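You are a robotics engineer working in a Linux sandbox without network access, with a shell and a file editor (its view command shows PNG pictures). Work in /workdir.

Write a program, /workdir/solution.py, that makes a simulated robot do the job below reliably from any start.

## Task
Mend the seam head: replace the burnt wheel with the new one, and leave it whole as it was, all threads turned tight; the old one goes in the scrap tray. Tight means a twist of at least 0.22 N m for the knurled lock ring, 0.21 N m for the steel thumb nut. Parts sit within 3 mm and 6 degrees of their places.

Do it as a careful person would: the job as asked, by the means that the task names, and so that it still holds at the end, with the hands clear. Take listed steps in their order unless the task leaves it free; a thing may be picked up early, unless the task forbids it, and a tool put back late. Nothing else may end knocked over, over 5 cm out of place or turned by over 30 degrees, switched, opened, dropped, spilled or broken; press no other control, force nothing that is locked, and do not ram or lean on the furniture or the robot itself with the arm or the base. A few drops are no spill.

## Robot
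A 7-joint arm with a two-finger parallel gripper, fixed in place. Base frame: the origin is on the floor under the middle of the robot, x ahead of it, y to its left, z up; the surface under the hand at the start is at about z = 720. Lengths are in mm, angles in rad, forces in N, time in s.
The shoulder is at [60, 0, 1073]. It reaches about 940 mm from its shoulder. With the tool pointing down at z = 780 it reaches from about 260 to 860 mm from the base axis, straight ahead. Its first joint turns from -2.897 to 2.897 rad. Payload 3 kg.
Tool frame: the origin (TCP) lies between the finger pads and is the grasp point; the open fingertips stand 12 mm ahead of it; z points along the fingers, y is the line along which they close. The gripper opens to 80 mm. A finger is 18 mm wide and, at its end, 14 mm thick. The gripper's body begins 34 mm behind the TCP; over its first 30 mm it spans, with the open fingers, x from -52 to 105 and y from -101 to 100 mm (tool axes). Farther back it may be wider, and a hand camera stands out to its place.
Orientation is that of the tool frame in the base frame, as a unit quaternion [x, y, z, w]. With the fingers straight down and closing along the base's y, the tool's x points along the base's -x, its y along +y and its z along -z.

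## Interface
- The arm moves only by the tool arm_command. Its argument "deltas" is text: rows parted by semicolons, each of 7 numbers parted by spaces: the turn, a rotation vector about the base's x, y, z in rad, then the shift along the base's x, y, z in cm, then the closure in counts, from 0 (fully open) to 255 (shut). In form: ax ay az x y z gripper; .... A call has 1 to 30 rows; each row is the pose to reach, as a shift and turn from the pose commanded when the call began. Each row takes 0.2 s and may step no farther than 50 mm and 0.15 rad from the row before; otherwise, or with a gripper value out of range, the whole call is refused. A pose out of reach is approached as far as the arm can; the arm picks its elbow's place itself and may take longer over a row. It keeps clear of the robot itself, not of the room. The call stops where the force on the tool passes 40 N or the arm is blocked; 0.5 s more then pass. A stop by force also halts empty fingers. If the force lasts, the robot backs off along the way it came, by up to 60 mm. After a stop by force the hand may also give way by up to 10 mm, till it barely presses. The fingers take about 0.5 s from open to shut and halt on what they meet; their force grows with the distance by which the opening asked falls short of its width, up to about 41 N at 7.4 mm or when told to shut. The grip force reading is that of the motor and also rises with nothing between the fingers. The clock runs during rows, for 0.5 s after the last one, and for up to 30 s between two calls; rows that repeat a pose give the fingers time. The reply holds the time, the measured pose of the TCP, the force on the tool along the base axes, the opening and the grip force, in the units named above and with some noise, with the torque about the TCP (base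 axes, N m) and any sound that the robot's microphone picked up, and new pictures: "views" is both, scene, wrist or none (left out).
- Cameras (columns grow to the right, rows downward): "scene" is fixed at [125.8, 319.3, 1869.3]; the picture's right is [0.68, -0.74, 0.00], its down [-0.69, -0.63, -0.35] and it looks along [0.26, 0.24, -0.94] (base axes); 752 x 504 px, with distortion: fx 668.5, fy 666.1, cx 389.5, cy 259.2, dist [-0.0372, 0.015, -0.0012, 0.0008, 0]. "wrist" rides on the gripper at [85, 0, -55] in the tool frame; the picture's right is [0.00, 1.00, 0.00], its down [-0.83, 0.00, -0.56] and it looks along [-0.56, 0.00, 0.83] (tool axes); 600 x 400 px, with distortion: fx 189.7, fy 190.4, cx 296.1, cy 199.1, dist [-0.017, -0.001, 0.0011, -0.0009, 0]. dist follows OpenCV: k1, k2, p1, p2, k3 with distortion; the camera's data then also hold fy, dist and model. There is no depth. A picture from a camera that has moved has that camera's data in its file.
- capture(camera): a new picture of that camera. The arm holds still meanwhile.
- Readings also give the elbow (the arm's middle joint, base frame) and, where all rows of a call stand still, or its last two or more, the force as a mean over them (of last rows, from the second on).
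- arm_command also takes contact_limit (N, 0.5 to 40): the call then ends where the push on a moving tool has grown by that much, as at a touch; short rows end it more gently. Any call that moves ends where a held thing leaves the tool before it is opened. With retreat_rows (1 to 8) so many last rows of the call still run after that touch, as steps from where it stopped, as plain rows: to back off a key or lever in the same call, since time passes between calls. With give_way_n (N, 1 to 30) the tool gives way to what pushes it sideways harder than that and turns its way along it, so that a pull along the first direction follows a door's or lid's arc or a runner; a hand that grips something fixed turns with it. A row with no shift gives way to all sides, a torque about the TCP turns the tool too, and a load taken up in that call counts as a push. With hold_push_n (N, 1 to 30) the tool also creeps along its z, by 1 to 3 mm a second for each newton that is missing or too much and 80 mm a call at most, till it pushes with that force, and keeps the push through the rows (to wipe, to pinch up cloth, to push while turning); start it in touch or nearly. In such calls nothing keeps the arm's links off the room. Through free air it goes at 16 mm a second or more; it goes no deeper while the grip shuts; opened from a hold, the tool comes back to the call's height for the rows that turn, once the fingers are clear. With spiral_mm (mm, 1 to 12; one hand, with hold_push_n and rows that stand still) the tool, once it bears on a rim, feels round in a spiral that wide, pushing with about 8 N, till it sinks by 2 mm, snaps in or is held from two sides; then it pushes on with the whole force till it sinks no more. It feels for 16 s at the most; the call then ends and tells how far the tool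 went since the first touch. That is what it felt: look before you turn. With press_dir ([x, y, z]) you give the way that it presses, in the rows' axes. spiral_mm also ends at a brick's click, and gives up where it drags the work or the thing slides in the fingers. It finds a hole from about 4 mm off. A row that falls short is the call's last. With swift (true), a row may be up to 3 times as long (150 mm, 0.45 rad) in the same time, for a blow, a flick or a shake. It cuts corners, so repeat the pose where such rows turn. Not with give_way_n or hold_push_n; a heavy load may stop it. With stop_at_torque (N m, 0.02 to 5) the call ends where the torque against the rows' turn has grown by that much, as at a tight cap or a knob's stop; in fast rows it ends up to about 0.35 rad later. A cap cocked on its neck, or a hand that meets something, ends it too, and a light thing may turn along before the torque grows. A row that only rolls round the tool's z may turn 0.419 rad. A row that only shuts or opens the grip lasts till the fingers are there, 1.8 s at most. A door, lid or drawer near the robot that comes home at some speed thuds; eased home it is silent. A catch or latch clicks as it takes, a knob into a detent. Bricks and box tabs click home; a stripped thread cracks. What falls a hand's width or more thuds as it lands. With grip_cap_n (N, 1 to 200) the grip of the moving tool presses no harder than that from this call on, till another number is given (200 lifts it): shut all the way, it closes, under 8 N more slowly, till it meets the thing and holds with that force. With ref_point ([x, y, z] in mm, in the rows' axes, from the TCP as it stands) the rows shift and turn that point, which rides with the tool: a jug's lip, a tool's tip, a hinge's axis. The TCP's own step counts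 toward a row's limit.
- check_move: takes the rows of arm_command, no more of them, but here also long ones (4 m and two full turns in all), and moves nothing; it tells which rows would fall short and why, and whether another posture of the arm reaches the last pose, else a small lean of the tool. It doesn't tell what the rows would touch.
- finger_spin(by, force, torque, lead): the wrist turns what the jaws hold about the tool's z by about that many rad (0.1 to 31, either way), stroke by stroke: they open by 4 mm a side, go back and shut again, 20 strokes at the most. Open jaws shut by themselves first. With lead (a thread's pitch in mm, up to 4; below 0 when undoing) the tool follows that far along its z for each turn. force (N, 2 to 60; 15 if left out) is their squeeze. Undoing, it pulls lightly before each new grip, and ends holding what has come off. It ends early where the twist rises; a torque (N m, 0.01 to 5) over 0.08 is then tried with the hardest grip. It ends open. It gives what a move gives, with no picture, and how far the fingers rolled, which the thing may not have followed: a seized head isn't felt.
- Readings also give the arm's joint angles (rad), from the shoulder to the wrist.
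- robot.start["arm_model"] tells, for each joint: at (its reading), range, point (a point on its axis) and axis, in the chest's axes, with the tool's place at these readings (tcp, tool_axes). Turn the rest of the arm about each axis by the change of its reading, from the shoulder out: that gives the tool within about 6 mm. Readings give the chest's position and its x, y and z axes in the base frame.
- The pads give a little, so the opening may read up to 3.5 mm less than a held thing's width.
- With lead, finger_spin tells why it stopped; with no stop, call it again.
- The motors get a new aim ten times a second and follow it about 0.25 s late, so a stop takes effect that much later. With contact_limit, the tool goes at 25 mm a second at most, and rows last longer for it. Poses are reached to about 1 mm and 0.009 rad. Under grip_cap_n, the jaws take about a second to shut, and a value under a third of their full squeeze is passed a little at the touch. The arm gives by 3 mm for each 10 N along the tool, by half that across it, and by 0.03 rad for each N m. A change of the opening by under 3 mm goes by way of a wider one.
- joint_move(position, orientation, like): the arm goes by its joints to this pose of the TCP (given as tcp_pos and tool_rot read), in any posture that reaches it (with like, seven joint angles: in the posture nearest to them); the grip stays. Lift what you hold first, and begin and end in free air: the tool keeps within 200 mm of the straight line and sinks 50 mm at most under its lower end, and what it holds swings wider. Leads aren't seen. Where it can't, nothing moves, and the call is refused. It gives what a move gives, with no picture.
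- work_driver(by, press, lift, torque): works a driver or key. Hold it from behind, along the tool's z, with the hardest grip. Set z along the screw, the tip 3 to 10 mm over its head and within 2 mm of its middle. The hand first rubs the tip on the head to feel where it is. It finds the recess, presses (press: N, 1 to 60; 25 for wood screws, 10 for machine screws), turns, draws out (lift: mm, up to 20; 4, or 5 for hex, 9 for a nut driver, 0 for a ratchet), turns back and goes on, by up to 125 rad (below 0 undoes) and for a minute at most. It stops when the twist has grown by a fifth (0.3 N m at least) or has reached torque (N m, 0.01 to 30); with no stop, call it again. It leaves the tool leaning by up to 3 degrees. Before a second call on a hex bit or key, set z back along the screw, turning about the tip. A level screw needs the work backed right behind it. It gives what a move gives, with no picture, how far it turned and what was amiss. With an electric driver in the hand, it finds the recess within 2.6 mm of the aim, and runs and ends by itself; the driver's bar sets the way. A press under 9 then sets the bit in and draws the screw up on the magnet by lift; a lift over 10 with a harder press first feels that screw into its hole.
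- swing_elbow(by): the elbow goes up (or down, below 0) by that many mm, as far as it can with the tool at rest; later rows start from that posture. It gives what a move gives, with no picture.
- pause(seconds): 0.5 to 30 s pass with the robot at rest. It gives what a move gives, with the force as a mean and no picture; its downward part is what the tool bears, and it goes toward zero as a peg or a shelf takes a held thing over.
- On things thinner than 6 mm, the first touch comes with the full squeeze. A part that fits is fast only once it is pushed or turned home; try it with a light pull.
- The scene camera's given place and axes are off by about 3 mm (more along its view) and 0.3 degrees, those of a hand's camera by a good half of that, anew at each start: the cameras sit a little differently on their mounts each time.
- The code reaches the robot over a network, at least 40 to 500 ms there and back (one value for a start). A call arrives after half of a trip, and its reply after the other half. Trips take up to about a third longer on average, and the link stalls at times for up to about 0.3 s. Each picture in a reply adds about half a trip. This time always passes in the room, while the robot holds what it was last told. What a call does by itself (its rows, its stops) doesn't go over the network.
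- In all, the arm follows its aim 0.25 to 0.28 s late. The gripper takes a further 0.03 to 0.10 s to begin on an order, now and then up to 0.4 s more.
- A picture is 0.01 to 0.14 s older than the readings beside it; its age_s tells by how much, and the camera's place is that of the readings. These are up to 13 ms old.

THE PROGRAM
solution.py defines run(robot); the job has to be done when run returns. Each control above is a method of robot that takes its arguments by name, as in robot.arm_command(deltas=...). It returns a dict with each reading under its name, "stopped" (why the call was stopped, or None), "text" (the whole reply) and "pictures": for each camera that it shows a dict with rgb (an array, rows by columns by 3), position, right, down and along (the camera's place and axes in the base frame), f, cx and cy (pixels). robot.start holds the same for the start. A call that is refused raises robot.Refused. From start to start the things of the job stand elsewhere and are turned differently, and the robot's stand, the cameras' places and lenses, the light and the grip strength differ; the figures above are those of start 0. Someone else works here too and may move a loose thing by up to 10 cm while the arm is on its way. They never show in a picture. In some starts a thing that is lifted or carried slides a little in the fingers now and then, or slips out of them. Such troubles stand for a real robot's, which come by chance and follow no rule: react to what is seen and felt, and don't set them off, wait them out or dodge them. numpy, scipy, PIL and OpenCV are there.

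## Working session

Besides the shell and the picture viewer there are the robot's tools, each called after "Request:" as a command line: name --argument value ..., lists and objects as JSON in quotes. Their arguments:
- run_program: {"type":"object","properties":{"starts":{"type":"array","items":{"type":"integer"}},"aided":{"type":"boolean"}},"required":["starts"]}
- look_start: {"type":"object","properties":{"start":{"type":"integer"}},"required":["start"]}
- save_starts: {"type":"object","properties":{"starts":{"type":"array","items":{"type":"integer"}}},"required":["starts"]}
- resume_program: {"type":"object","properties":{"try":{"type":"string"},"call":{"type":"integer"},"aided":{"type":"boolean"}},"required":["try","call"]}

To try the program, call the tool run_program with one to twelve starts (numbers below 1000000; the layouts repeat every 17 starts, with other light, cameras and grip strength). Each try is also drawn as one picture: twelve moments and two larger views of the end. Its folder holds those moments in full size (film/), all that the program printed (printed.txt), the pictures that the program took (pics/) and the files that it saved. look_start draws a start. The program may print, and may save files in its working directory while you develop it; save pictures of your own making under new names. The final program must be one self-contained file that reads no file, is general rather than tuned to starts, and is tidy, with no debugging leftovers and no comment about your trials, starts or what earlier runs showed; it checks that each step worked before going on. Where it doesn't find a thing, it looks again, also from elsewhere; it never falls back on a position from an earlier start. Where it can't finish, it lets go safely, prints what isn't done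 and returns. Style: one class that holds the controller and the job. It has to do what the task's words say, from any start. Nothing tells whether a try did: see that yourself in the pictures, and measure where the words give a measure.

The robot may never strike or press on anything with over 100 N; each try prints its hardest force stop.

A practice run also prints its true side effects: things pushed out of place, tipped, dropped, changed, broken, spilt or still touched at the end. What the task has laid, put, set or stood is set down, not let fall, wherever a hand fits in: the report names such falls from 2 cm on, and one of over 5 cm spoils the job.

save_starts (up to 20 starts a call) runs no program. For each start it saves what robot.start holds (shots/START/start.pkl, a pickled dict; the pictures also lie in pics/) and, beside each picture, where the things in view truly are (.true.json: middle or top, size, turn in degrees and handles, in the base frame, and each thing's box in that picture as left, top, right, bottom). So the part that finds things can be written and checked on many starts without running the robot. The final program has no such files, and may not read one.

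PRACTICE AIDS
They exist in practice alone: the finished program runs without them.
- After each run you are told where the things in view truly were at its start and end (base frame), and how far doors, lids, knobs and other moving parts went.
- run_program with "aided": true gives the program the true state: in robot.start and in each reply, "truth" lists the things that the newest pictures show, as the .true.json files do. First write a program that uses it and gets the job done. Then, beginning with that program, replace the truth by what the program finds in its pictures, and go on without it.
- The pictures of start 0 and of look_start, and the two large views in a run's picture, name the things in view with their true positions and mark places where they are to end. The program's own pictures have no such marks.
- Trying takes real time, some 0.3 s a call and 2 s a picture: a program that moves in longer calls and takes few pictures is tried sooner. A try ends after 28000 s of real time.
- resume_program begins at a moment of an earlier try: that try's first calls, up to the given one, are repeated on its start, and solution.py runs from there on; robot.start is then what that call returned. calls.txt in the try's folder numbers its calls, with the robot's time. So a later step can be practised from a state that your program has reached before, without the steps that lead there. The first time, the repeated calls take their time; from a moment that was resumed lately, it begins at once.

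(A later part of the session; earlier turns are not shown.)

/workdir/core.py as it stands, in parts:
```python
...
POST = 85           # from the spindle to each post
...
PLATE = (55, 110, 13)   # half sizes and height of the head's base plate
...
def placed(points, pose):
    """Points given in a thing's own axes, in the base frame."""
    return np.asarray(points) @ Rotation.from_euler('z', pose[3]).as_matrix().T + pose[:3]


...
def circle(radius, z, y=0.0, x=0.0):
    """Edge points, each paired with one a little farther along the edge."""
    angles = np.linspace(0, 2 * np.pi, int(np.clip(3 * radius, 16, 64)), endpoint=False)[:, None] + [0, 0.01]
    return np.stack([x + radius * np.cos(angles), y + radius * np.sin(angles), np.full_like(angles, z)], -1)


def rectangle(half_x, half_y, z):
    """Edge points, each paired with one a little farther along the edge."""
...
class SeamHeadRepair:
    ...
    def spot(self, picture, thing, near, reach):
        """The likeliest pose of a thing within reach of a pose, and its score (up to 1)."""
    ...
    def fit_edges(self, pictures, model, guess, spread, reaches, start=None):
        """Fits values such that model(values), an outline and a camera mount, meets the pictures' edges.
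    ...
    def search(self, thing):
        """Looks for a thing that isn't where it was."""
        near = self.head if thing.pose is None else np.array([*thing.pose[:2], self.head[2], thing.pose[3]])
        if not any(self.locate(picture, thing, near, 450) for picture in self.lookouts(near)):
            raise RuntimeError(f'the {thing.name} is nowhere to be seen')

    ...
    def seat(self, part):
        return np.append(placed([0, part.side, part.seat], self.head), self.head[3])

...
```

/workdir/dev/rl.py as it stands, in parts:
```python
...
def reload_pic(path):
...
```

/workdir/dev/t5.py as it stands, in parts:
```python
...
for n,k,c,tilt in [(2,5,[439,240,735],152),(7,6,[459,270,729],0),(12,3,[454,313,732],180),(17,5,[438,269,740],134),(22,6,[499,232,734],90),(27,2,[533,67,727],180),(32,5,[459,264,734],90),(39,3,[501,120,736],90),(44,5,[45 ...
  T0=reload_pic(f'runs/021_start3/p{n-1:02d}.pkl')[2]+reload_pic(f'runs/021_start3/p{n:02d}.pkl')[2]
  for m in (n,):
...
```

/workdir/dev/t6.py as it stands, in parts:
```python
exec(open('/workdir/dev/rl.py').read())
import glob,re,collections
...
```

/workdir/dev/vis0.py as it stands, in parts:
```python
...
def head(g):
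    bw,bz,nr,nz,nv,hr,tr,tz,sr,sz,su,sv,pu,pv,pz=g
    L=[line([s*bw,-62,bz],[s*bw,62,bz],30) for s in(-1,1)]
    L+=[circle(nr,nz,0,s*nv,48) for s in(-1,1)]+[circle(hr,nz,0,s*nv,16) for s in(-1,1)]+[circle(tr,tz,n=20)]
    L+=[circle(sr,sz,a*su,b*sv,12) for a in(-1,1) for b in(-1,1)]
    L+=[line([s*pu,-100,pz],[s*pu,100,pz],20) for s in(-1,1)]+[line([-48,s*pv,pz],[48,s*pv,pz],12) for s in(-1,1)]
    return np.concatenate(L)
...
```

Request:
run_program --starts '[0,2,5,10,13,14,15,16]' --aided true

```text
start 0: the program ran to its end; ended at 1205 s after 571 calls; force stops 0; side effects: none; picture: runs/024_start0/film.png
truly, at the start (base frame, mm): new wheel middle [468.0, 423.0, 731.0], turned 7.0 degrees; clamp flange middle [566.0, 566.0, 808.0], turned -45.0 degrees; fibre washer middle [566.0, 566.0, 818.0], turned -45.0 degrees; water swivel middle [566.0, 566.0, 854.0], turned -45.0 degrees; bearing bridge middle [566.0, 566.0, 873.0], turned -45.0 degrees; knurled lock ring middle [566.0, 566.0, 831.0], turned -45.0 degrees; steel thumb nut middle [506.0, 626.0, 888.0], turned -45.0 degrees; steel thumb nut middle [626.0, 506.0, 888.0], turned -45.0 degrees; burnt wheel middle [566.0, 566.0, 791.0], turned -45.0 degrees; scrap tray top [752.0, 429.0, 724.0], turned -84.0 degrees
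truly, at the end (base frame, mm): new wheel middle [565.0, 565.0, 791.0], turned 45.0 degrees; clamp flange middle [566.0, 566.0, 808.0], turned -45.0 degrees; fibre washer middle [566.0, 565.0, 818.0], turned -21.0 degrees; water swivel middle [566.0, 565.0, 854.0], turned -45.0 degrees; bearing bridge middle [566.0, 565.0, 873.0], turned -45.0 degrees; knurled lock ring middle [566.0, 566.0, 831.0], turned -85.0 degrees; steel thumb nut middle [506.0, 626.0, 888.0], turned 20.0 degrees; steel thumb nut middle [626.0, 506.0, 888.0], turned -70.0 degrees; burnt wheel middle [752.0, 428.0, 735.0], turned -59.0 degrees; scrap tray top [752.0, 429.0, 724.0], turned -84.0 degrees; scrap tray middle [752.0, 429.0, 732.0], turned -84.0 degrees
The seam head is mended.

start 2: the program ran to its end; ended at 1271 s after 561 calls; force stops 1, the hardest at 40 N; side effects: none; picture: runs/024_start2/film.png
truly, at the start (base frame, mm): new wheel middle [667.0, 198.0, 731.0], turned 162.0 degrees; clamp flange middle [650.0, 0.0, 808.0], turned -90.0 degrees; fibre washer middle [650.0, 0.0, 818.0], turned -90.0 degrees; water swivel middle [650.0, 0.0, 854.0], turned -90.0 degrees; bearing bridge middle [650.0, 0.0, 873.0], turned -90.0 degrees; knurled lock ring middle [650.0, 0.0, 831.0], turned -90.0 degrees; steel thumb nut middle [650.0, 85.0, 888.0], turned -90.0 degrees; steel thumb nut middle [650.0, -85.0, 888.0], turned -90.0 degrees; burnt wheel middle [650.0, 0.0, 791.0], turned -90.0 degrees; scrap tray top [555.0, -237.0, 724.0], turned -119.0 degrees
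truly, at the end (base frame, mm): new wheel middle [650.0, 0.0, 791.0], turned -180.0 degrees; clamp flange middle [650.0, 0.0, 808.0], turned -89.0 degrees; water swivel middle [650.0, 0.0, 854.0], turned -90.0 degrees; bearing bridge middle [651.0, 0.0, 873.0], turned -90.0 degrees; knurled lock ring middle [650.0, 0.0, 831.0], turned -91.0 degrees; steel thumb nut middle [650.0, 85.0, 888.0], turned -116.0 degrees; steel thumb nut middle [650.0, -85.0, 888.0], turned -112.0 degrees; burnt wheel middle [556.0, -237.0, 735.0], turned -176.0 degrees; scrap tray top [555.0, -237.0, 724.0], turned -119.0 degrees; scrap tray middle [555.0, -237.0, 732.0], turned -119.0 degrees; leaflet middle [859.0, 99.0, 853.0], turned -96.0 degrees
The seam head is mended.

start 5: the program ran to its end; ended at 579 s after 257 calls; force stops 0; side effects: none; picture: runs/024_start5/film.png
truly, at the start (base frame, mm): new wheel middle [586.0, 288.0, 731.0], turned 4.0 degrees; clamp flange middle [700.0, 200.0, 808.0], turned -90.0 degrees; fibre washer middle [700.0, 200.0, 818.0], turned -90.0 degrees; water swivel middle [700.0, 200.0, 854.0], turned -90.0 degrees; bearing bridge middle [700.0, 200.0, 873.0], turned -90.0 degrees; knurled lock ring middle [700.0, 200.0, 831.0], turned -90.0 degrees; steel thumb nut middle [700.0, 285.0, 888.0], turned -90.0 degrees; steel thumb nut middle [700.0, 115.0, 888.0], turned -90.0 degrees; burnt wheel middle [700.0, 200.0, 791.0], turned -90.0 degrees; scrap tray top [809.0, -21.0, 724.0], turned -93.0 degrees
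truly, at the end (base frame, mm): new wheel middle [586.0, 288.0, 731.0], turned 4.0 degrees; clamp flange middle [700.0, 200.0, 808.0], turned -90.0 degrees; fibre washer middle [700.0, 200.0, 818.0], turned -90.0 degrees; water swivel middle [600.0, 400.0, 732.0], turned -90.0 degrees; bearing bridge middle [600.0, -39.0, 726.0], turned -90.0 degrees; knurled lock ring middle [700.0, 200.0, 840.0], turned -135.0 degrees; steel thumb nut middle [520.0, 202.0, 729.0], turned -113.0 degrees; steel thumb nut middle [540.0, 119.0, 729.0], turned -68.0 degrees; burnt wheel middle [700.0, 200.0, 791.0], turned -90.0 degrees; scrap tray top [809.0, -21.0, 724.0], turned -93.0 degrees; leaflet middle [896.0, 307.0, 853.0], turned -95.0 degrees; scrap tray middle [809.0, -21.0, 732.0], turned -93.0 degrees
Stopped: the knurled lock ring does not come off.
Not done: take off the knurled lock ring, take off the fibre washer, take off the clamp flange, take off the burnt wheel, scrap the burnt wheel, fit the new wheel, fit the clamp flange, fit the fibre washer, fit the knurled lock ring, fit the water swivel, fit the bearing bridge, fit the left thumb nut, fit the right thumb nut

start 10: the program ran to its end; ended at 1401 s after 926 calls; force stops 0; side effects: none; picture: runs/024_start10/film.png
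truly, at the start (base frame, mm): new wheel middle [356.0, 733.0, 731.0], turned -146.0 degrees; clamp flange middle [460.0, 601.0, 808.0], turned -45.0 degrees; fibre washer middle [460.0, 601.0, 818.0], turned -45.0 degrees; water swivel middle [460.0, 601.0, 854.0], turned -45.0 degrees; bearing bridge middle [460.0, 601.0, 873.0], turned -45.0 degrees; knurled lock ring middle [460.0, 601.0, 831.0], turned -45.0 degrees; steel thumb nut middle [400.0, 661.0, 888.0], turned -45.0 degrees; steel thumb nut middle [520.0, 541.0, 888.0], turned -45.0 degrees; burnt wheel middle [460.0, 601.0, 791.0], turned -45.0 degrees; scrap tray top [658.0, 351.0, 724.0], turned -67.0 degrees
truly, at the end (base frame, mm): new wheel middle [459.0, 601.0, 791.0], turned -45.0 degrees; clamp flange middle [460.0, 601.0, 808.0], turned -81.0 degrees; fibre washer middle [460.0, 601.0, 818.0], turned -26.0 degrees; water swivel middle [460.0, 601.0, 854.0], turned -52.0 degrees; bearing bridge middle [461.0, 601.0, 873.0], turned -45.0 degrees; knurled lock ring middle [460.0, 601.0, 831.0], turned -178.0 degrees; steel thumb nut middle [400.0, 661.0, 888.0], turned -67.0 degrees; steel thumb nut middle [520.0, 541.0, 888.0], turned -69.0 degrees; burnt wheel middle [658.0, 351.0, 735.0], turned -135.0 degrees; scrap tray top [658.0, 351.0, 724.0], turned -67.0 degrees; scrap tray middle [658.0, 351.0, 732.0], turned -67.0 degrees
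Trying again: the knurled lock ring slipped out.
Trying again: the new wheel needs another grasp.
Trying again: the new wheel did not go over its pin.
Trying again: the clamp flange does not seem to sit straight in the fingers.
Trying again: the clamp flange slipped out.
Trying again: the bearing bridge slipped out.
The seam head is mended.

start 13: the program ran to its end; ended at 1547 s after 689 calls; force stops 0; side effects: none; picture: runs/024_start13/film.png
truly, at the start (base frame, mm): new wheel middle [720.0, 228.0, 731.0], turned -154.0 degrees; clamp flange middle [700.0, 50.0, 808.0], turned -90.0 degrees; fibre washer middle [700.0, 50.0, 818.0], turned -90.0 degrees; water swivel middle [700.0, 50.0, 854.0], turned -90.0 degrees; bearing bridge middle [700.0, 50.0, 873.0], turned -90.0 degrees; knurled lock ring middle [700.0, 50.0, 831.0], turned -90.0 degrees; steel thumb nut middle [700.0, 135.0, 888.0], turned -90.0 degrees; steel thumb nut middle [700.0, -35.0, 888.0], turned -90.0 degrees; burnt wheel middle [700.0, 50.0, 791.0], turned -90.0 degrees; scrap tray top [803.0, -201.0, 724.0], turned -64.0 degrees
truly, at the end (base frame, mm): new wheel middle [700.0, 50.0, 791.0], turned -90.0 degrees; clamp flange middle [700.0, 50.0, 808.0], turned -90.0 degrees; water swivel middle [700.0, 50.0, 854.0], turned -95.0 degrees; bearing bridge middle [700.0, 51.0, 873.0], turned -90.0 degrees; knurled lock ring middle [700.0, 50.0, 831.0], turned -131.0 degrees; steel thumb nut middle [700.0, 135.0, 888.0], turned -116.0 degrees; steel thumb nut middle [700.0, -35.0, 888.0], turned -88.0 degrees; burnt wheel middle [802.0, -202.0, 735.0], turned -105.0 degrees; scrap tray top [803.0, -201.0, 724.0], turned -64.0 degrees; scrap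 tray middle [803.0, -201.0, 732.0], turned -64.0 degrees; leaflet middle [1001.0, 189.0, 853.0], turned -99.0 degrees
Trying again: the knurled lock ring slipped out.
The seam head is mended.

start 14: the program ran to its end; ended at 631 s after 334 calls; force stops 0; side effects: none; picture: runs/024_start14/film.png
truly, at the start (base frame, mm): new wheel middle [730.0, 240.0, 731.0], turned 13.0 degrees; clamp flange middle [700.0, 50.0, 808.0], turned -90.0 degrees; water swivel middle [700.0, 50.0, 854.0], turned -90.0 degrees; bearing bridge middle [700.0, 50.0, 873.0], turned -90.0 degrees; knurled lock ring middle [700.0, 50.0, 831.0], turned -90.0 degrees; steel thumb nut middle [700.0, 135.0, 888.0], turned -90.0 degrees; steel thumb nut middle [700.0, -35.0, 888.0], turned -90.0 degrees; burnt wheel middle [700.0, 50.0, 791.0], turned -90.0 degrees; scrap tray top [572.0, -196.0, 724.0], turned -113.0 degrees
truly, at the end (base frame, mm): new wheel middle [721.0, 225.0, 731.0], turned 19.0 degrees; clamp flange middle [499.0, 310.0, 726.0], turned -180.0 degrees; fibre washer middle [601.0, 292.0, 724.0], turned -171.0 degrees; water swivel middle [601.0, 210.0, 732.0], turned -90.0 degrees; bearing bridge middle [460.0, 49.0, 726.0], turned -90.0 degrees; knurled lock ring middle [500.0, 209.0, 727.0], turned -157.0 degrees; steel thumb nut middle [541.0, 131.0, 729.0], turned -67.0 degrees; steel thumb nut middle [541.0, -31.0, 729.0], turned -68.0 degrees; burnt wheel middle [572.0, -195.0, 735.0], turned 175.0 degrees; scrap tray top [572.0, -196.0, 724.0], turned -113.0 degrees; leaflet middle [936.0, 244.0, 853.0], turned -92.0 degrees
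Trying again: the bearing bridge slipped out.
Trying again: the new wheel slipped out.
Stopped: the new wheel lies upside down, too wide for the fingers.
Not done: fit the new wheel, fit the clamp flange, fit the fibre washer, fit the knurled lock ring, fit the water swivel, fit the bearing bridge, fit the left thumb nut, fit the right thumb nut

start 15: the program ran to its end; ended at 1221 s after 556 calls; force stops 0; side effects: none; picture: runs/024_start15/film.png
truly, at the start (base frame, mm): new wheel middle [639.0, 222.0, 731.0], turned 81.0 degrees; clamp flange middle [650.0, 0.0, 808.0], turned -90.0 degrees; fibre washer middle [650.0, 0.0, 818.0], turned -90.0 degrees; water swivel middle [650.0, 0.0, 854.0], turned -90.0 degrees; bearing bridge middle [650.0, 0.0, 873.0], turned -90.0 degrees; knurled lock ring middle [650.0, 0.0, 831.0], turned -90.0 degrees; steel thumb nut middle [650.0, 85.0, 888.0], turned -90.0 degrees; steel thumb nut middle [650.0, -85.0, 888.0], turned -90.0 degrees; burnt wheel middle [650.0, 0.0, 791.0], turned -90.0 degrees; scrap tray top [550.0, -244.0, 724.0], turned -105.0 degrees
truly, at the end (base frame, mm): new wheel middle [650.0, 0.0, 791.0], turned 90.0 degrees; clamp flange middle [650.0, 0.0, 808.0], turned -89.0 degrees; fibre washer middle [650.0, 0.0, 818.0], turned -92.0 degrees; water swivel middle [650.0, 0.0, 854.0], turned -90.0 degrees; bearing bridge middle [649.0, 0.0, 873.0], turned -90.0 degrees; knurled lock ring middle [650.0, 0.0, 831.0], turned -150.0 degrees; steel thumb nut middle [650.0, 85.0, 888.0], turned -157.0 degrees; steel thumb nut middle [650.0, -85.0, 888.0], turned -112.0 degrees; burnt wheel middle [549.0, -244.0, 735.0], turned -177.0 degrees; scrap tray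 top [550.0, -244.0, 724.0], turned -105.0 degrees; leaflet middle [825.0, 115.0, 853.0], turned -92.0 degrees; scrap tray middle [550.0, -244.0, 732.0], turned -105.0 degrees
The seam head is mended.

start 16: the program ran to its end; ended at 20 s after 16 calls; force stops 0; side effects: none; picture: runs/024_start16/film.png
truly, at the start (base frame, mm): new wheel middle [245.0, 498.0, 731.0], turned -94.0 degrees; clamp flange middle [530.0, 530.0, 808.0], turned -45.0 degrees; fibre washer middle [530.0, 530.0, 818.0], turned -45.0 degrees; water swivel middle [530.0, 530.0, 854.0], turned -45.0 degrees; bearing bridge middle [530.0, 530.0, 873.0], turned -45.0 degrees; knurled lock ring middle [530.0, 530.0, 831.0], turned -45.0 degrees; steel thumb nut middle [470.0, 590.0, 888.0], turned -45.0 degrees; steel thumb nut middle [590.0, 470.0, 888.0], turned -45.0 degrees; burnt wheel middle [530.0, 530.0, 791.0], turned -45.0 degrees; scrap tray top [770.0, 366.0, 724.0], turned -43.0 degrees
truly, at the end (base frame, mm): new wheel middle [245.0, 498.0, 731.0], turned -94.0 degrees; clamp flange middle [530.0, 530.0, 808.0], turned -45.0 degrees; bearing bridge middle [530.0, 530.0, 873.0], turned -45.0 degrees; knurled lock ring middle [530.0, 530.0, 831.0], turned -45.0 degrees; steel thumb nut middle [470.0, 590.0, 888.0], turned -45.0 degrees; steel thumb nut middle [590.0, 470.0, 888.0], turned -45.0 degrees; burnt wheel middle [530.0, 530.0, 791.0], turned -45.0 degrees; scrap tray top [770.0, 366.0, 724.0], turned -43.0 degrees; leaflet middle [516.0, 828.0, 853.0], turned -58.0 degrees; scrap tray middle [770.0, 366.0, 732.0], turned -43.0 degrees
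Stopped: the seam head does not look as it should.
Not done: take off the right thumb nut, take off the left thumb nut, take off the bearing bridge, take off the water swivel, take off the knurled lock ring, take off the fibre washer, take off the clamp flange, take off the burnt wheel, scrap the burnt wheel, fit the new wheel, fit the clamp flange, fit the fibre washer, fit the knurled lock ring, fit the water swivel, fit the bearing bridge, fit the left thumb nut, fit the right thumb nut
```

```bash
cd /workdir; cat runs/024_start16/log.txt | grep -v MOVED | sed 's/  */ /g' | cut -c1-150 | head -14; echo; grep HEAD runs/024_start5/log.txt; awk '/===== knurled/{f=1} f' runs/024_start5/log.txt | sed 's/  */ /g; s/take_off\///' | grep -E "feel|comes_off" | cut -c1-170 | head -14;  awk '/===== knurled/{f=1} f' runs/024_start5/log.txt | sed 's/  */ /g; s/take_off\///' | grep -m1 -B4 -A7 "comes_off" | cut -c1-170
```

```text
 spot [523.37 525.18 867. 0.79] 0.71
2 5.2 ind_bridge/lookouts/travel [ 497.1 495.3 1008.2 48.9 0.2] e [ 0.2 0.1 -1.8 0.3 0.2] F [0.1, -1.0, -0.2] Tz -0.03 w 80.0 0.0 q [0.716, 0.401, 0.1
 PIC 1 wrist _head/find_bridge/lookouts
 spot [521.25 523.06 867. 0.79] 0.71
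5 6.9 survey/measure_head/travel [522.7 522.4 949.8 45.4 0.1] e [ 1.5 -0.7 -0.2 0.1 0.1] F [-0.1, -1.1, 1.8] Tz -0.01 w 80.0 0.0 q [0.737, 0.583, 0.13
6 9.1 survey/survey/measure_head [521.3 523.2 949.3 -29.8 0.1] e [ 0.1 0.1 -0.7 -0.1 0.1] F [-0.6, 1.1, 0.4] Tz -0.02 w 80.0 0.1
 PIC 2 wrist survey/survey/measure_head
8 11.4 survey/survey/measure_head [521.1 523.3 949.7 45.2 0.1] e [-0.1 0.2 -0.3 -0.1 0.1] F [-0.6, 0.6, 0.0] Tz 0.01 w 80.0 0.0
 PIC 3 wrist survey/survey/measure_head
10 13.9 survey/survey/measure_head [521. 522.3 950.2 135.3 0.1] e [-0.2 -0.8 0.2 0.1 0.1] F [-0.2, -0.6, 0.8] Tz -0.01 w 80.0 0.1
 PIC 4 wrist survey/survey/measure_head
12 16.3 survey/survey/measure_head [521.3 522.5 950.3 225.2 0.2] e [ 0.1 -0.6 0.3 -0.1 0.2] F [0.5, -0.6, -0.3] Tz 0.01 w 80.0 0.1
 PIC 5 wrist survey/survey/measure_head
14 18.2 survey/survey/measure_head [492.8 494.6 941.1 225.5 25.1] e [-0.3 -0. 1.1 0.2 0.1] F [-0.5, -0.3, -0.8] Tz 0.02 w 80.0 0.1

HEAD [700.13 200.79 720.75  -0.  ] -0.09579768728242871 [ 0.03 -0.14 -1.8 ] [-0.19  0.12  0.02] err [0.13 0.79 0.75] yaw -0.1 tilt 0
139 317.3 ake_off/feel_spindle/lower [700.1 201.2 852.2 22.5 0.2] e [-0. 0.4 -0.5 0.1 0.2] F [-0.8, -0.6, 0.6] Tz 0.0 w 54.4 0.1
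140 319.5 ake_off/feel_spindle/lower [699.2 201. 847.6 22.5 0.2] e [-0.9 0.2 2.9 0.1 0.2] F [0.2, -0.3, -0.7] Tz -0.02 w 54.4 0.1 stopped in row 7: the force on the tool 
141 321.0 ake_off/feel_spindle/lower [700.8 201. 848. 22.5 0.2] e [0.7 0.2 3.3 0.1 0.2] F [-0.9, -0.1, 0.3] Tz -0.04 w 54.4 0.1 stopped in row 2: the force on the tool ch
142 322.0 feel_spindle [699.7 201.1 849.6 22.5 0.2] e [-1.1 0.1 -1.4 0. 0. ] F [0.3, -0.1, 0.7] Tz 0.0 w 54.4 0.1
186 435.6 unscrew/comes_off [699.7 199.9 852.8 157.3 0.1] e [-0.4 -0. -1.9 -0.1 0.1] F [0.9, -0.1, -2.0] Tz -0.04 w 40.3 41.7
187 436.9 off/unscrew/comes_off/jaws [699.8 200.1 854.3 157.3 0.1] e [-0.3 0.2 -0.4 -0.1 0.1] F [0.2, -0.9, -0.1] Tz 0.0 w 54.4 0.1
188 437.9 unscrew/comes_off [699.9 200.1 849.3 157.3 0.1] e [-0.2 0.2 -1.4 -0.1 0.1] F [0.0, 0.6, -0.2] Tz -0.02 w 54.4 0.1
191 445.6 unscrew/comes_off [699.8 200. 853.2 157.2 -0. ] e [-0.6 0.4 -1.5 -0.2 -0. ] F [-0.5, 0.2, -1.5] Tz -0.03 w 40.2 42.0
192 446.6 off/unscrew/comes_off/jaws [699.9 199.9 854.4 157. 0.1] e [-0.5 0.3 -0.3 -0.4 0.1] F [0.7, -0.1, 0.6] Tz -0.01 w 54.5 0.1
193 447.7 unscrew/comes_off [700.2 199.9 850.2 157.2 -0. ] e [-0.2 0.3 -0.5 -0.2 -0. ] F [-0.8, 0.4, 0.0] Tz -0.01 w 54.5 0.1
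196 455.6 unscrew/comes_off [700. 199.6 853.8 157.2 -0. ] e [-0.4 -0.2 -1.7 -0.2 -0. ] F [1.0, -0.6, -1.2] Tz 0.01 w 40.2 42.3
197 456.8 off/unscrew/comes_off/jaws [700.1 199.9 855.1 157.2 -0. ] e [-0.3 0.1 -0.4 -0.2 -0. ] F [0.0, -0.3, 0.1] Tz 0.01 w 54.1 0.0
198 457.8 unscrew/comes_off [700.1 200.1 850.4 157.2 -0.1] e [-0.3 0.3 -1.1 -0.2 -0.1] F [0.4, -0.6, 0.1] Tz -0.01 w 54.1 0.0
201 465.5 unscrew/comes_off [700.1 200. 853.5 157.2 0.2] e [-0.3 -0.1 -1.8 -0.2 0.2] F [0.0, -0.6, -2.7] Tz 0.01 w 40.2 42.2
182 425.1 unscrew/regrip [699.4 199.8 850.3 22. 0. ] e [-0.6 -0.2 -0.9 -0.3 0. ] F [-0.1, 0.3, -0.1] Tz -0.01 w 40.4 42.1
183 427.5 unscrew/wind [700.5 199.9 850.9 157.3 0. ] e [-0.1 0.3 0. -0.1 0. ] F [-0.3, 1.1, -0.3] Tz -0.04 w 40.1 41.6
184 431.9 unscrew/regrip [699.8 200. 850.2 22. 0.1] e [-0.2 -0. -1. -0.3 0.1] F [0.7, -2.9, 0.1] Tz 0.06 w 40.3 42.5
185 434.5 unscrew/wind [700.1 200.2 850.6 157.5 0.2] e [-0. 0.3 -0.1 0.1 0.2] F [0.5, -1.7, 1.4] Tz 0.0 w 40.3 42.2
186 435.6 unscrew/comes_off [699.7 199.9 852.8 157.3 0.1] e [-0.4 -0. -1.9 -0.1 0.1] F [0.9, -0.1, -2.0] Tz -0.04 w 40.3 41.7
187 436.9 off/unscrew/comes_off/jaws [699.8 200.1 854.3 157.3 0.1] e [-0.3 0.2 -0.4 -0.1 0.1] F [0.2, -0.9, -0.1] Tz 0.0 w 54.4 0.1
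188 437.9 unscrew/comes_off [699.9 200.1 849.3 157.3 0.1] e [-0.2 0.2 -1.4 -0.1 0.1] F [0.0, 0.6, -0.2] Tz -0.02 w 54.4 0.1
189 442.0 unscrew/regrip [699.3 200.1 850.7 21.8 -0.1] e [-0.6 0. -1. -0.5 -0.1] F [0.1, -0.5, -0.3] Tz -0.01 w 40.2 41.8
190 444.4 unscrew/wind [700.2 200.2 850.9 157.3 0.1] e [-0.2 0.6 0.2 -0.1 0.1] F [0.5, -1.3, 2.9] Tz 0.0 w 40.2 42.1
191 445.6 unscrew/comes_off [699.8 200. 853.2 157.2 -0. ] e [-0.6 0.4 -1.5 -0.2 -0. ] F [-0.5, 0.2, -1.5] Tz -0.03 w 40.2 42.0
192 446.6 off/unscrew/comes_off/jaws [699.9 199.9 854.4 157. 0.1] e [-0.5 0.3 -0.3 -0.4 0.1] F [0.7, -0.1, 0.6] Tz -0.01 w 54.5 0.1
193 447.7 unscrew/comes_off [700.2 199.9 850.2 157.2 -0. ] e [-0.2 0.3 -0.5 -0.2 -0. ] F [-0.8, 0.4, 0.0] Tz -0.01 w 54.5 0.1
```

```bash
cd /workdir && python - <<'EOF'
import cv2,numpy as np
ims=[cv2.imread(f'runs/024_start16/p{n:02d}.png') for n in range(1,7)]
cv2.imwrite('/tmp/m.png',np.vstack([np.hstack(ims[:2]),np.hstack(ims[2:4])]))
EOF
```

```text
(no output)
```

View /tmp/m.png

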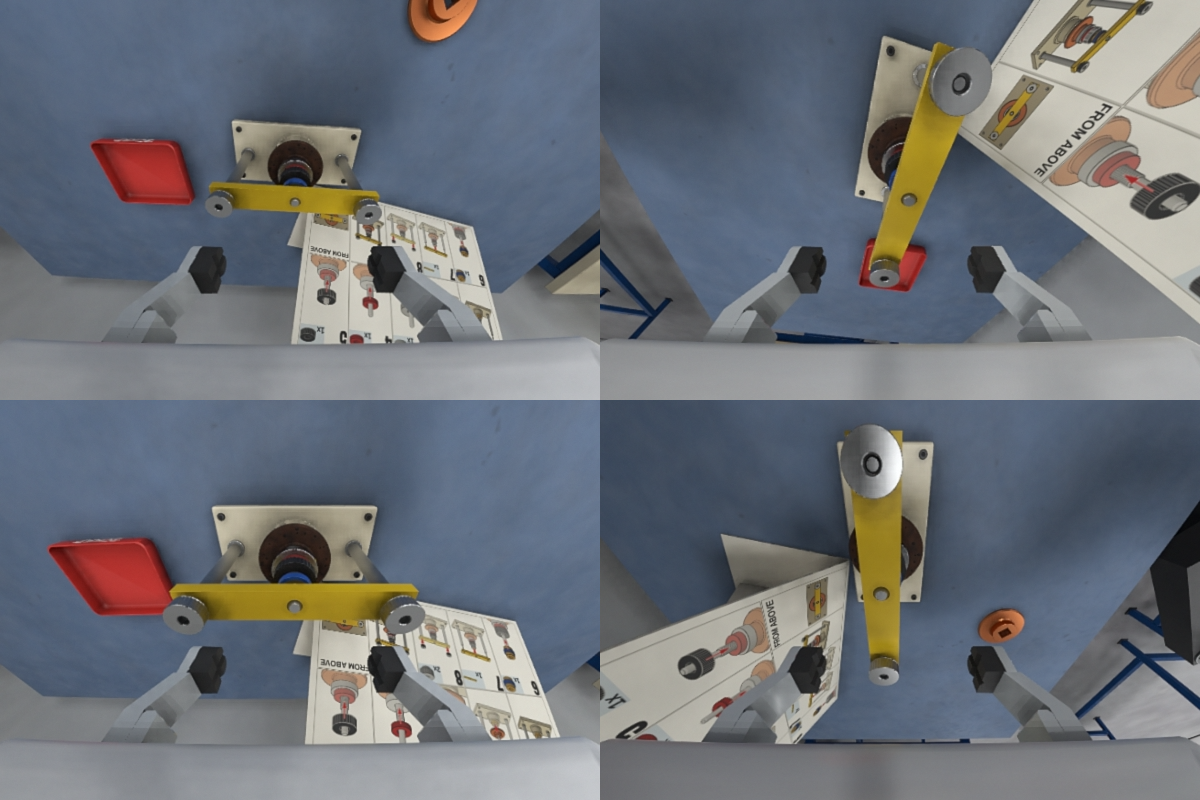

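```bash
cd /workdir && cat > dev/t7.py <<'EOF'
exec(open('/workdir/dev/rl.py').read())
import glob,re
outline = np.concatenate([rectangle(15, 100, 159), rectangle(*PLATE), circle(6.7, 159)] + [circle(radius, 177, side) for radius in (14.9, 4.4) for side in (-POST, POST)] + [circle(4.7, 17.6, y, x) for x in (-43, 43) for y in (-98, 98)])
for f in sorted(glob.glob('runs/02[24]_*/log.txt')):
    P=[reload_pic(f.replace('log.txt',f'p{n:02d}.pkl')) for n in range(1,7)]; j=P[1][0]; pics=[p[1] for p in P]
    T=[x for p in P for x in p[2] if 'bridge' in x['name']][0]; c=np.array([*T['centre'][:2],720])
    S=[j.spot(p,j.bridge,j.seat(j.bridge),40) for p in pics[1:]]
    m=np.mean([s[0][:2] for s in S[:4]],0); txt=''
    for st in (j.head,np.append(m,j.head[2:])):
        v,sh=j.fit_edges(pics, lambda v: (placed(outline, v), v[4:]), np.append(st, np.zeros(6)), np.array([15, 15, 15, 0.1, 2, 2, 3, 0.004, 0.004, 0.003]), (10, 8, 5, 3, 2, 1.5))
        txt+=f' | {(st[:2]-c[:2]).round()} {(v[:3]-c).round(1)} {sh:.2f}'
    print(f[5:16],txt,np.round([s[1] for s in S],1))
EOF
python dev/t7.py; grep -h "unscrew/comes_off \[" runs/02[24]_*/log.txt | awk '{ if ($0 ~ /w (2[0-9]|3[0-9]|40|41)\./) print }' | sed 's/  */ /g; s/\[ /[/g' | python -c "
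import sys,re
v=[]
for l in sys.stdin:
    e=re.search(r' e \[(.*?)\]',l).group(1).split(); F=re.search(r'F \[(.*?)\]',l).group(1).split(',')
    v.append((float(e[2]),float(F[2])))
print(sorted(v))"
```

```text
022_start0/  | [-9. -2.] [-1.  -0.9  1.5] 0.83 | [-1. -2.] [-1.  -0.9  1.5] 0.82 [0.8 0.7 0.7 0.7 0.7]
022_start1/  | [-2. -7.] [ 0.8 -0.6  1.4] 0.80 | [ 1. -1.] [ 0.8 -0.6  1.4] 0.80 [0.7 0.7 0.8 0.7 0.8]
022_start11  | [-5. -3.] [-0.5  0.7  0.5] 0.82 | [-7.  6.] [-0.5  0.7  0.5] 0.82 [0.7 0.7 0.7 0.7 0.8]
022_start12  | [-6. -1.] [-0.7  0.4  1.3] 0.85 | [-2.  8.] [-0.7  0.4  1.3] 0.85 [0.7 0.7 0.7 0.7 0.7]
022_start5/  | [-4. -1.] [0.1 0.9 0.6] 0.82 | [-0.  6.] [0.1 0.9 0.6] 0.82 [0.7 0.7 0.7 0.7 0.7]
022_start6/  | [-8.  2.] [0.1 0.6 1.2] 0.84 | [-1. -8.] [0.1 0.6 1.3] 0.84 [0.7 0.7 0.7 0.7 0.7]
022_start7/  | [-2.  1.] [-0.1 -0.9  0.4] 0.86 | [-0. -1.] [-0.1 -0.9  0.4] 0.86 [0.8 0.7 0.8 0.7 0.8]
022_start9/  | [-5.  1.] [-0.4  1.   1.3] 0.86 | [-1.  1.] [-0.4  1.   1.3] 0.86 [0.8 0.8 0.7 0.7 0.7]
024_start0/  | [-9. -2.] [-1.  -0.7  0.4] 0.82 | [ 0. -3.] [-1.  -0.7  0.4] 0.82 [0.8 0.7 0.7 0.7 0.7]
024_start10  | [-3. -1.] [-0.1  0.8  0.9] 0.78 | [-0.  1.] [-0.1  0.8  0.9] 0.78 [0.7 0.7 0.7 0.7 0.7]
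024_start13  | [-5. -1.] [-0.4 -0.5  1.1] 0.86 | [-1. -4.] [-0.4 -0.5  1.1] 0.86 [0.7 0.7 0.7 0.7 0.7]
024_start14  | [-7. -1.] [ 1.  -0.   0.2] 0.86 | [ 0. -0.] [ 1.  -0.   0.2] 0.86 [0.7 0.7 0.7 0.7 0.8]
024_start15  | [-3.  1.] [-0.2 -0.9  1.2] 0.81 | [ 0. -1.] [-0.2 -0.9  1.2] 0.81 [0.8 0.7 0.7 0.7 0.7]
024_start16  | [-9. -7.] [-5.4 -4.1  0.7] 0.46 | [-1. -2.] [-0.7  0.4  1.7] 0.82 [0.8 0.7 0.7 0.8 0.8]
024_start2/  | [-3. -5.] [ 0.6 -0.4  1.3] 0.85 | [ 0. -0.] [ 0.6 -0.4  1.3] 0.85 [0.7 0.7 0.7 0.7 0.7]
024_start5/  | [-7. -1.] [0.1 0.8 0.7] 0.81 | [-0.  6.] [0.1 0.8 0.7] 0.81 [0.7 0.7 0.7 0.7 0.7]
[(-4.3, -6.0), (-4.2, -9.5), (-4.1, -7.1), (-3.4, -1.2), (-3.0, -2.3), (-2.8, -1.7), (-2.5, -1.6), (-2.4, -2.9), (-2.3, -2.6), (-2.1, -2.9), (-2.1, -1.9), (-2.1, -1.4), (-2.1, -1.2), (-2.1, -1.0), (-2.0, -1.4), (-1.9, -2.0), (-1.8, -2.7), (-1.8, -1.7), (-1.8, -1.7), (-1.8, -1.6), (-1.8, -1.4), (-1.8, -1.4), (-1.7, -1.8), (-1.7, -1.2), (-1.7, -1.1), (-1.7, -0.9), (-1.6, -2.2), (-1.6, -2.0), (-1.6, -1.9), (-1.6, -1.4), (-1.6, -0.8), (-1.5, -2.3), (-1.5, -2.1), (-1.5, -2.0), (-1.5, -2.0), (-1.5, -1.5), (-1.4, -0.7), (-1.3, -1.4), (-1.3, -0.9), (-1.3, -0.8), (-1.2, -1.6), (-1.2, -0.7), (-1.1, -0.8), (-0.9, -2.2), (-0.9, -1.1), (-0.9, -0.7), (-0.9, -0.2), (-0.8, -1.3), (-0.8, -1.2), (-0.8, -1.0), (-0.7, -1.2), (-0.6, -1.6), (-0.6, -1.4), (-0.6, -1.0), (-0.6, -0.8), (-0.6, -0.6), (-0.6, -0.5), (-0.5, -1.5), (-0.5, -1.4), (-0.5, -0.8), (-0.4, -2.9), (-0.4, -1.8), (-0.4, -1.0), (-0.4, 0.2), (-0.3, -2.6), (-0.3, -1.6), (-0.3, -0.9), (-0.3, -0.7), (-0.3, -0.5), (-0.2, -0.6), (-0.2, -0.4), (-0.2, -0.4), (-0.1, -1.0), (0.0, -1.1), (0.0, -1.0), (0.1, -1.6), (0.2, -2.8), (0.2, -1.4), (0.2, -1.1), (0.2, -0.6), (0.2, -0.5), (0.2, -0.4), (0.3, -0.5), (0.3, 0.1), (0.4, -1.1), (0.6, -0.2)]
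```

```bash
cd /workdir && awk '/===== new wheel/{f=1} f' runs/024_start14/log.txt | grep -v "spot\|PIC" | sed 's/  */ /g' | cut -c1-230 | head -20; awk '/===== new wheel/{f=1} f' runs/024_start14/log.txt | grep -E "LYING|MOVED" | sed 's/  */ /g' | cut -c1-200
```

```text
===== new wheel fit call 301 t 583.2 21:00:19
303 585.0 pick_up/jaws [ 570.8 -195.8 938. 84. 21.8] e [-1. -0.4 -2.2 -0.4 -0.5] F [0.5, 0.2, -0.1] Tz 0.04 w 80.0 0.0
305 588.0 pick_up/travel [729.6 242.8 939.9 103.6 44.7] e [-0.7 2. -0.3 -0. -0.3] F [-0.6, 0.3, 0.1] Tz -0.01 w 80.0 0.1 q [0.363, 0.822, 0.257, 1.258, -0.922, 1.48, -0.956]
306 589.5 pick_up/travel [728.6 240.5 794.4 103.5 44.8] e [-1.7 -0.3 -0.3 -0.2 -0.2] F [-0.1, -0.6, -1.0] Tz 0.0 w 80.0 0.0 q [0.367, 1.061, 0.236, 1.204, -0.988, 1.349, -0.831]
 LOCATE new wheel True [731.33 239.55 720.16 1.8 ] err [ 1.33 -0.45 0.16] yaw 0.2 tilt 0
308 591.1 pick_up/close_on/jaws [728.8 240.2 794.6 103.5 44.8] e [-1.5 -0.6 -0.1 -0.1 -0.2] F [1.1, -0.1, -0.6] Tz 0.0 w 58.2 0.0
309 594.3 pick_up/close_on/lower [730.1 240.7 744.6 102.9 44.9] e [-0.8 -0.8 -0.1 -0.3 -0.1] F [0.2, 0.5, 0.1] Tz -0.03 w 58.2 0.0
310 595.3 pick_up/close_on/jaws [729.9 240.8 744.3 102.9 44.9] e [-1. -0.7 -0.4 -0.3 -0.1] F [0.9, -0.1, 0.1] Tz 0.05 w 45.2 39.2
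 HELD 311 new wheel [-8.48 0.31 10.32] tilt 0 yaw 13.0
311 596.3 pick_up/lift [729.9 241.3 753.3 102.9 44.9] e [-1. -0.2 -1.4 -0.3 -0.1] F [-0.4, 0.3, -5.2] Tz 0.02 w 45.2 39.5
 MOVED 313 new wheel [721. 225. 731.] tilt 0 yaw 19.0 from [730. 241. 741.] tcp [726.6 220.4 931.6]
313 599.3 fit/travel/skim [726.6 220.4 931.6 111.4 44.8] e [ 27.1 170.4 5.3 -68.3 -0.1] F [1.2, -0.1, 0.0] Tz -0.03 w 0.0 29.8 stopped in row 11: the held thing left the tool; the commanded pose is now the measured one q [0.286, 0
!!! Trying again: the new wheel slipped out.
314 600.6 jaws [725.6 220.5 929.8 111.8 44.8] e [-1. 0.1 -1.8 0.4 -0.1] F [-0.6, -0.2, 0.1] Tz -0.04 w 58.4 0.0
315 601.4 recover/rise [725.4 220.4 937.8 111.8 44.8] e [-1.2 0. -2.4 0.4 -0.1] F [0.0, 0.2, 0.6] Tz -0.03 w 58.4 0.1
316 602.4 recover/jaws [725.4 220.3 937.7 111.8 44.8] e [-1.2 -0.1 -2.5 0.4 -0.1] F [0.2, -0.7, -0.1] Tz -0.02 w 80.1 0.0
318 604.6 recover/find_on_pin/travel [726.7 220.6 938.2 111.8 0. ] e [ 0.1 0.2 -2. 0.3 0. ] F [-0.1, -0.1, 0.8] Tz -0.03 w 80.1 0.0 q [-0.126, 0.684, 0.564, 1.536, -0.401, 1.037, -1.408]
319 608.2 recover/find_on_pin/travel [699.9 49.8 938.2 -0. 0. ] e [-1.1 -0.2 -2. -0. 0. ] F [0.6, -0.2, 0.2] Tz -0.01 w 80.1 0.1 q [-0.112, 0.435, 0.206, 1.836, -0.106, 0.881, 0.145]
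322 610.8 find_lying/lookouts/travel [ 687.4 206.7 1008.2 18.3 0.1] e [-2.1 0.1 -2. 0.1 0.1] F [-0.2, -0.1, -0.5] Tz 0.02 w 80.1 0.0 q [0.003, 0.421, 0.365, 1.686, -0.162, 1.068, 0.099]
 PLACES [724.46 222.12 720.16 1.95] [720.46 225.62 720.16 1.95] [715.46 183.12 720.16 1.95] [685.46 231.12 720.16 1.95] [702.51 46.46 733.16 0. ]
 MOVED 313 new wheel [721. 225. 731.] tilt 0 yaw 19.0 from [730. 241. 741.] tcp [726.6 220.4 931.6]
 LYING new wheel [724.46 222.12 720.16 1.95] 0.85 [720.46 221.12 718.66] [ 0. -0.11 -0.99] tilt 174 err [ -0.54 -3.88 -12.34] yaw -19.0 tilt 0
```

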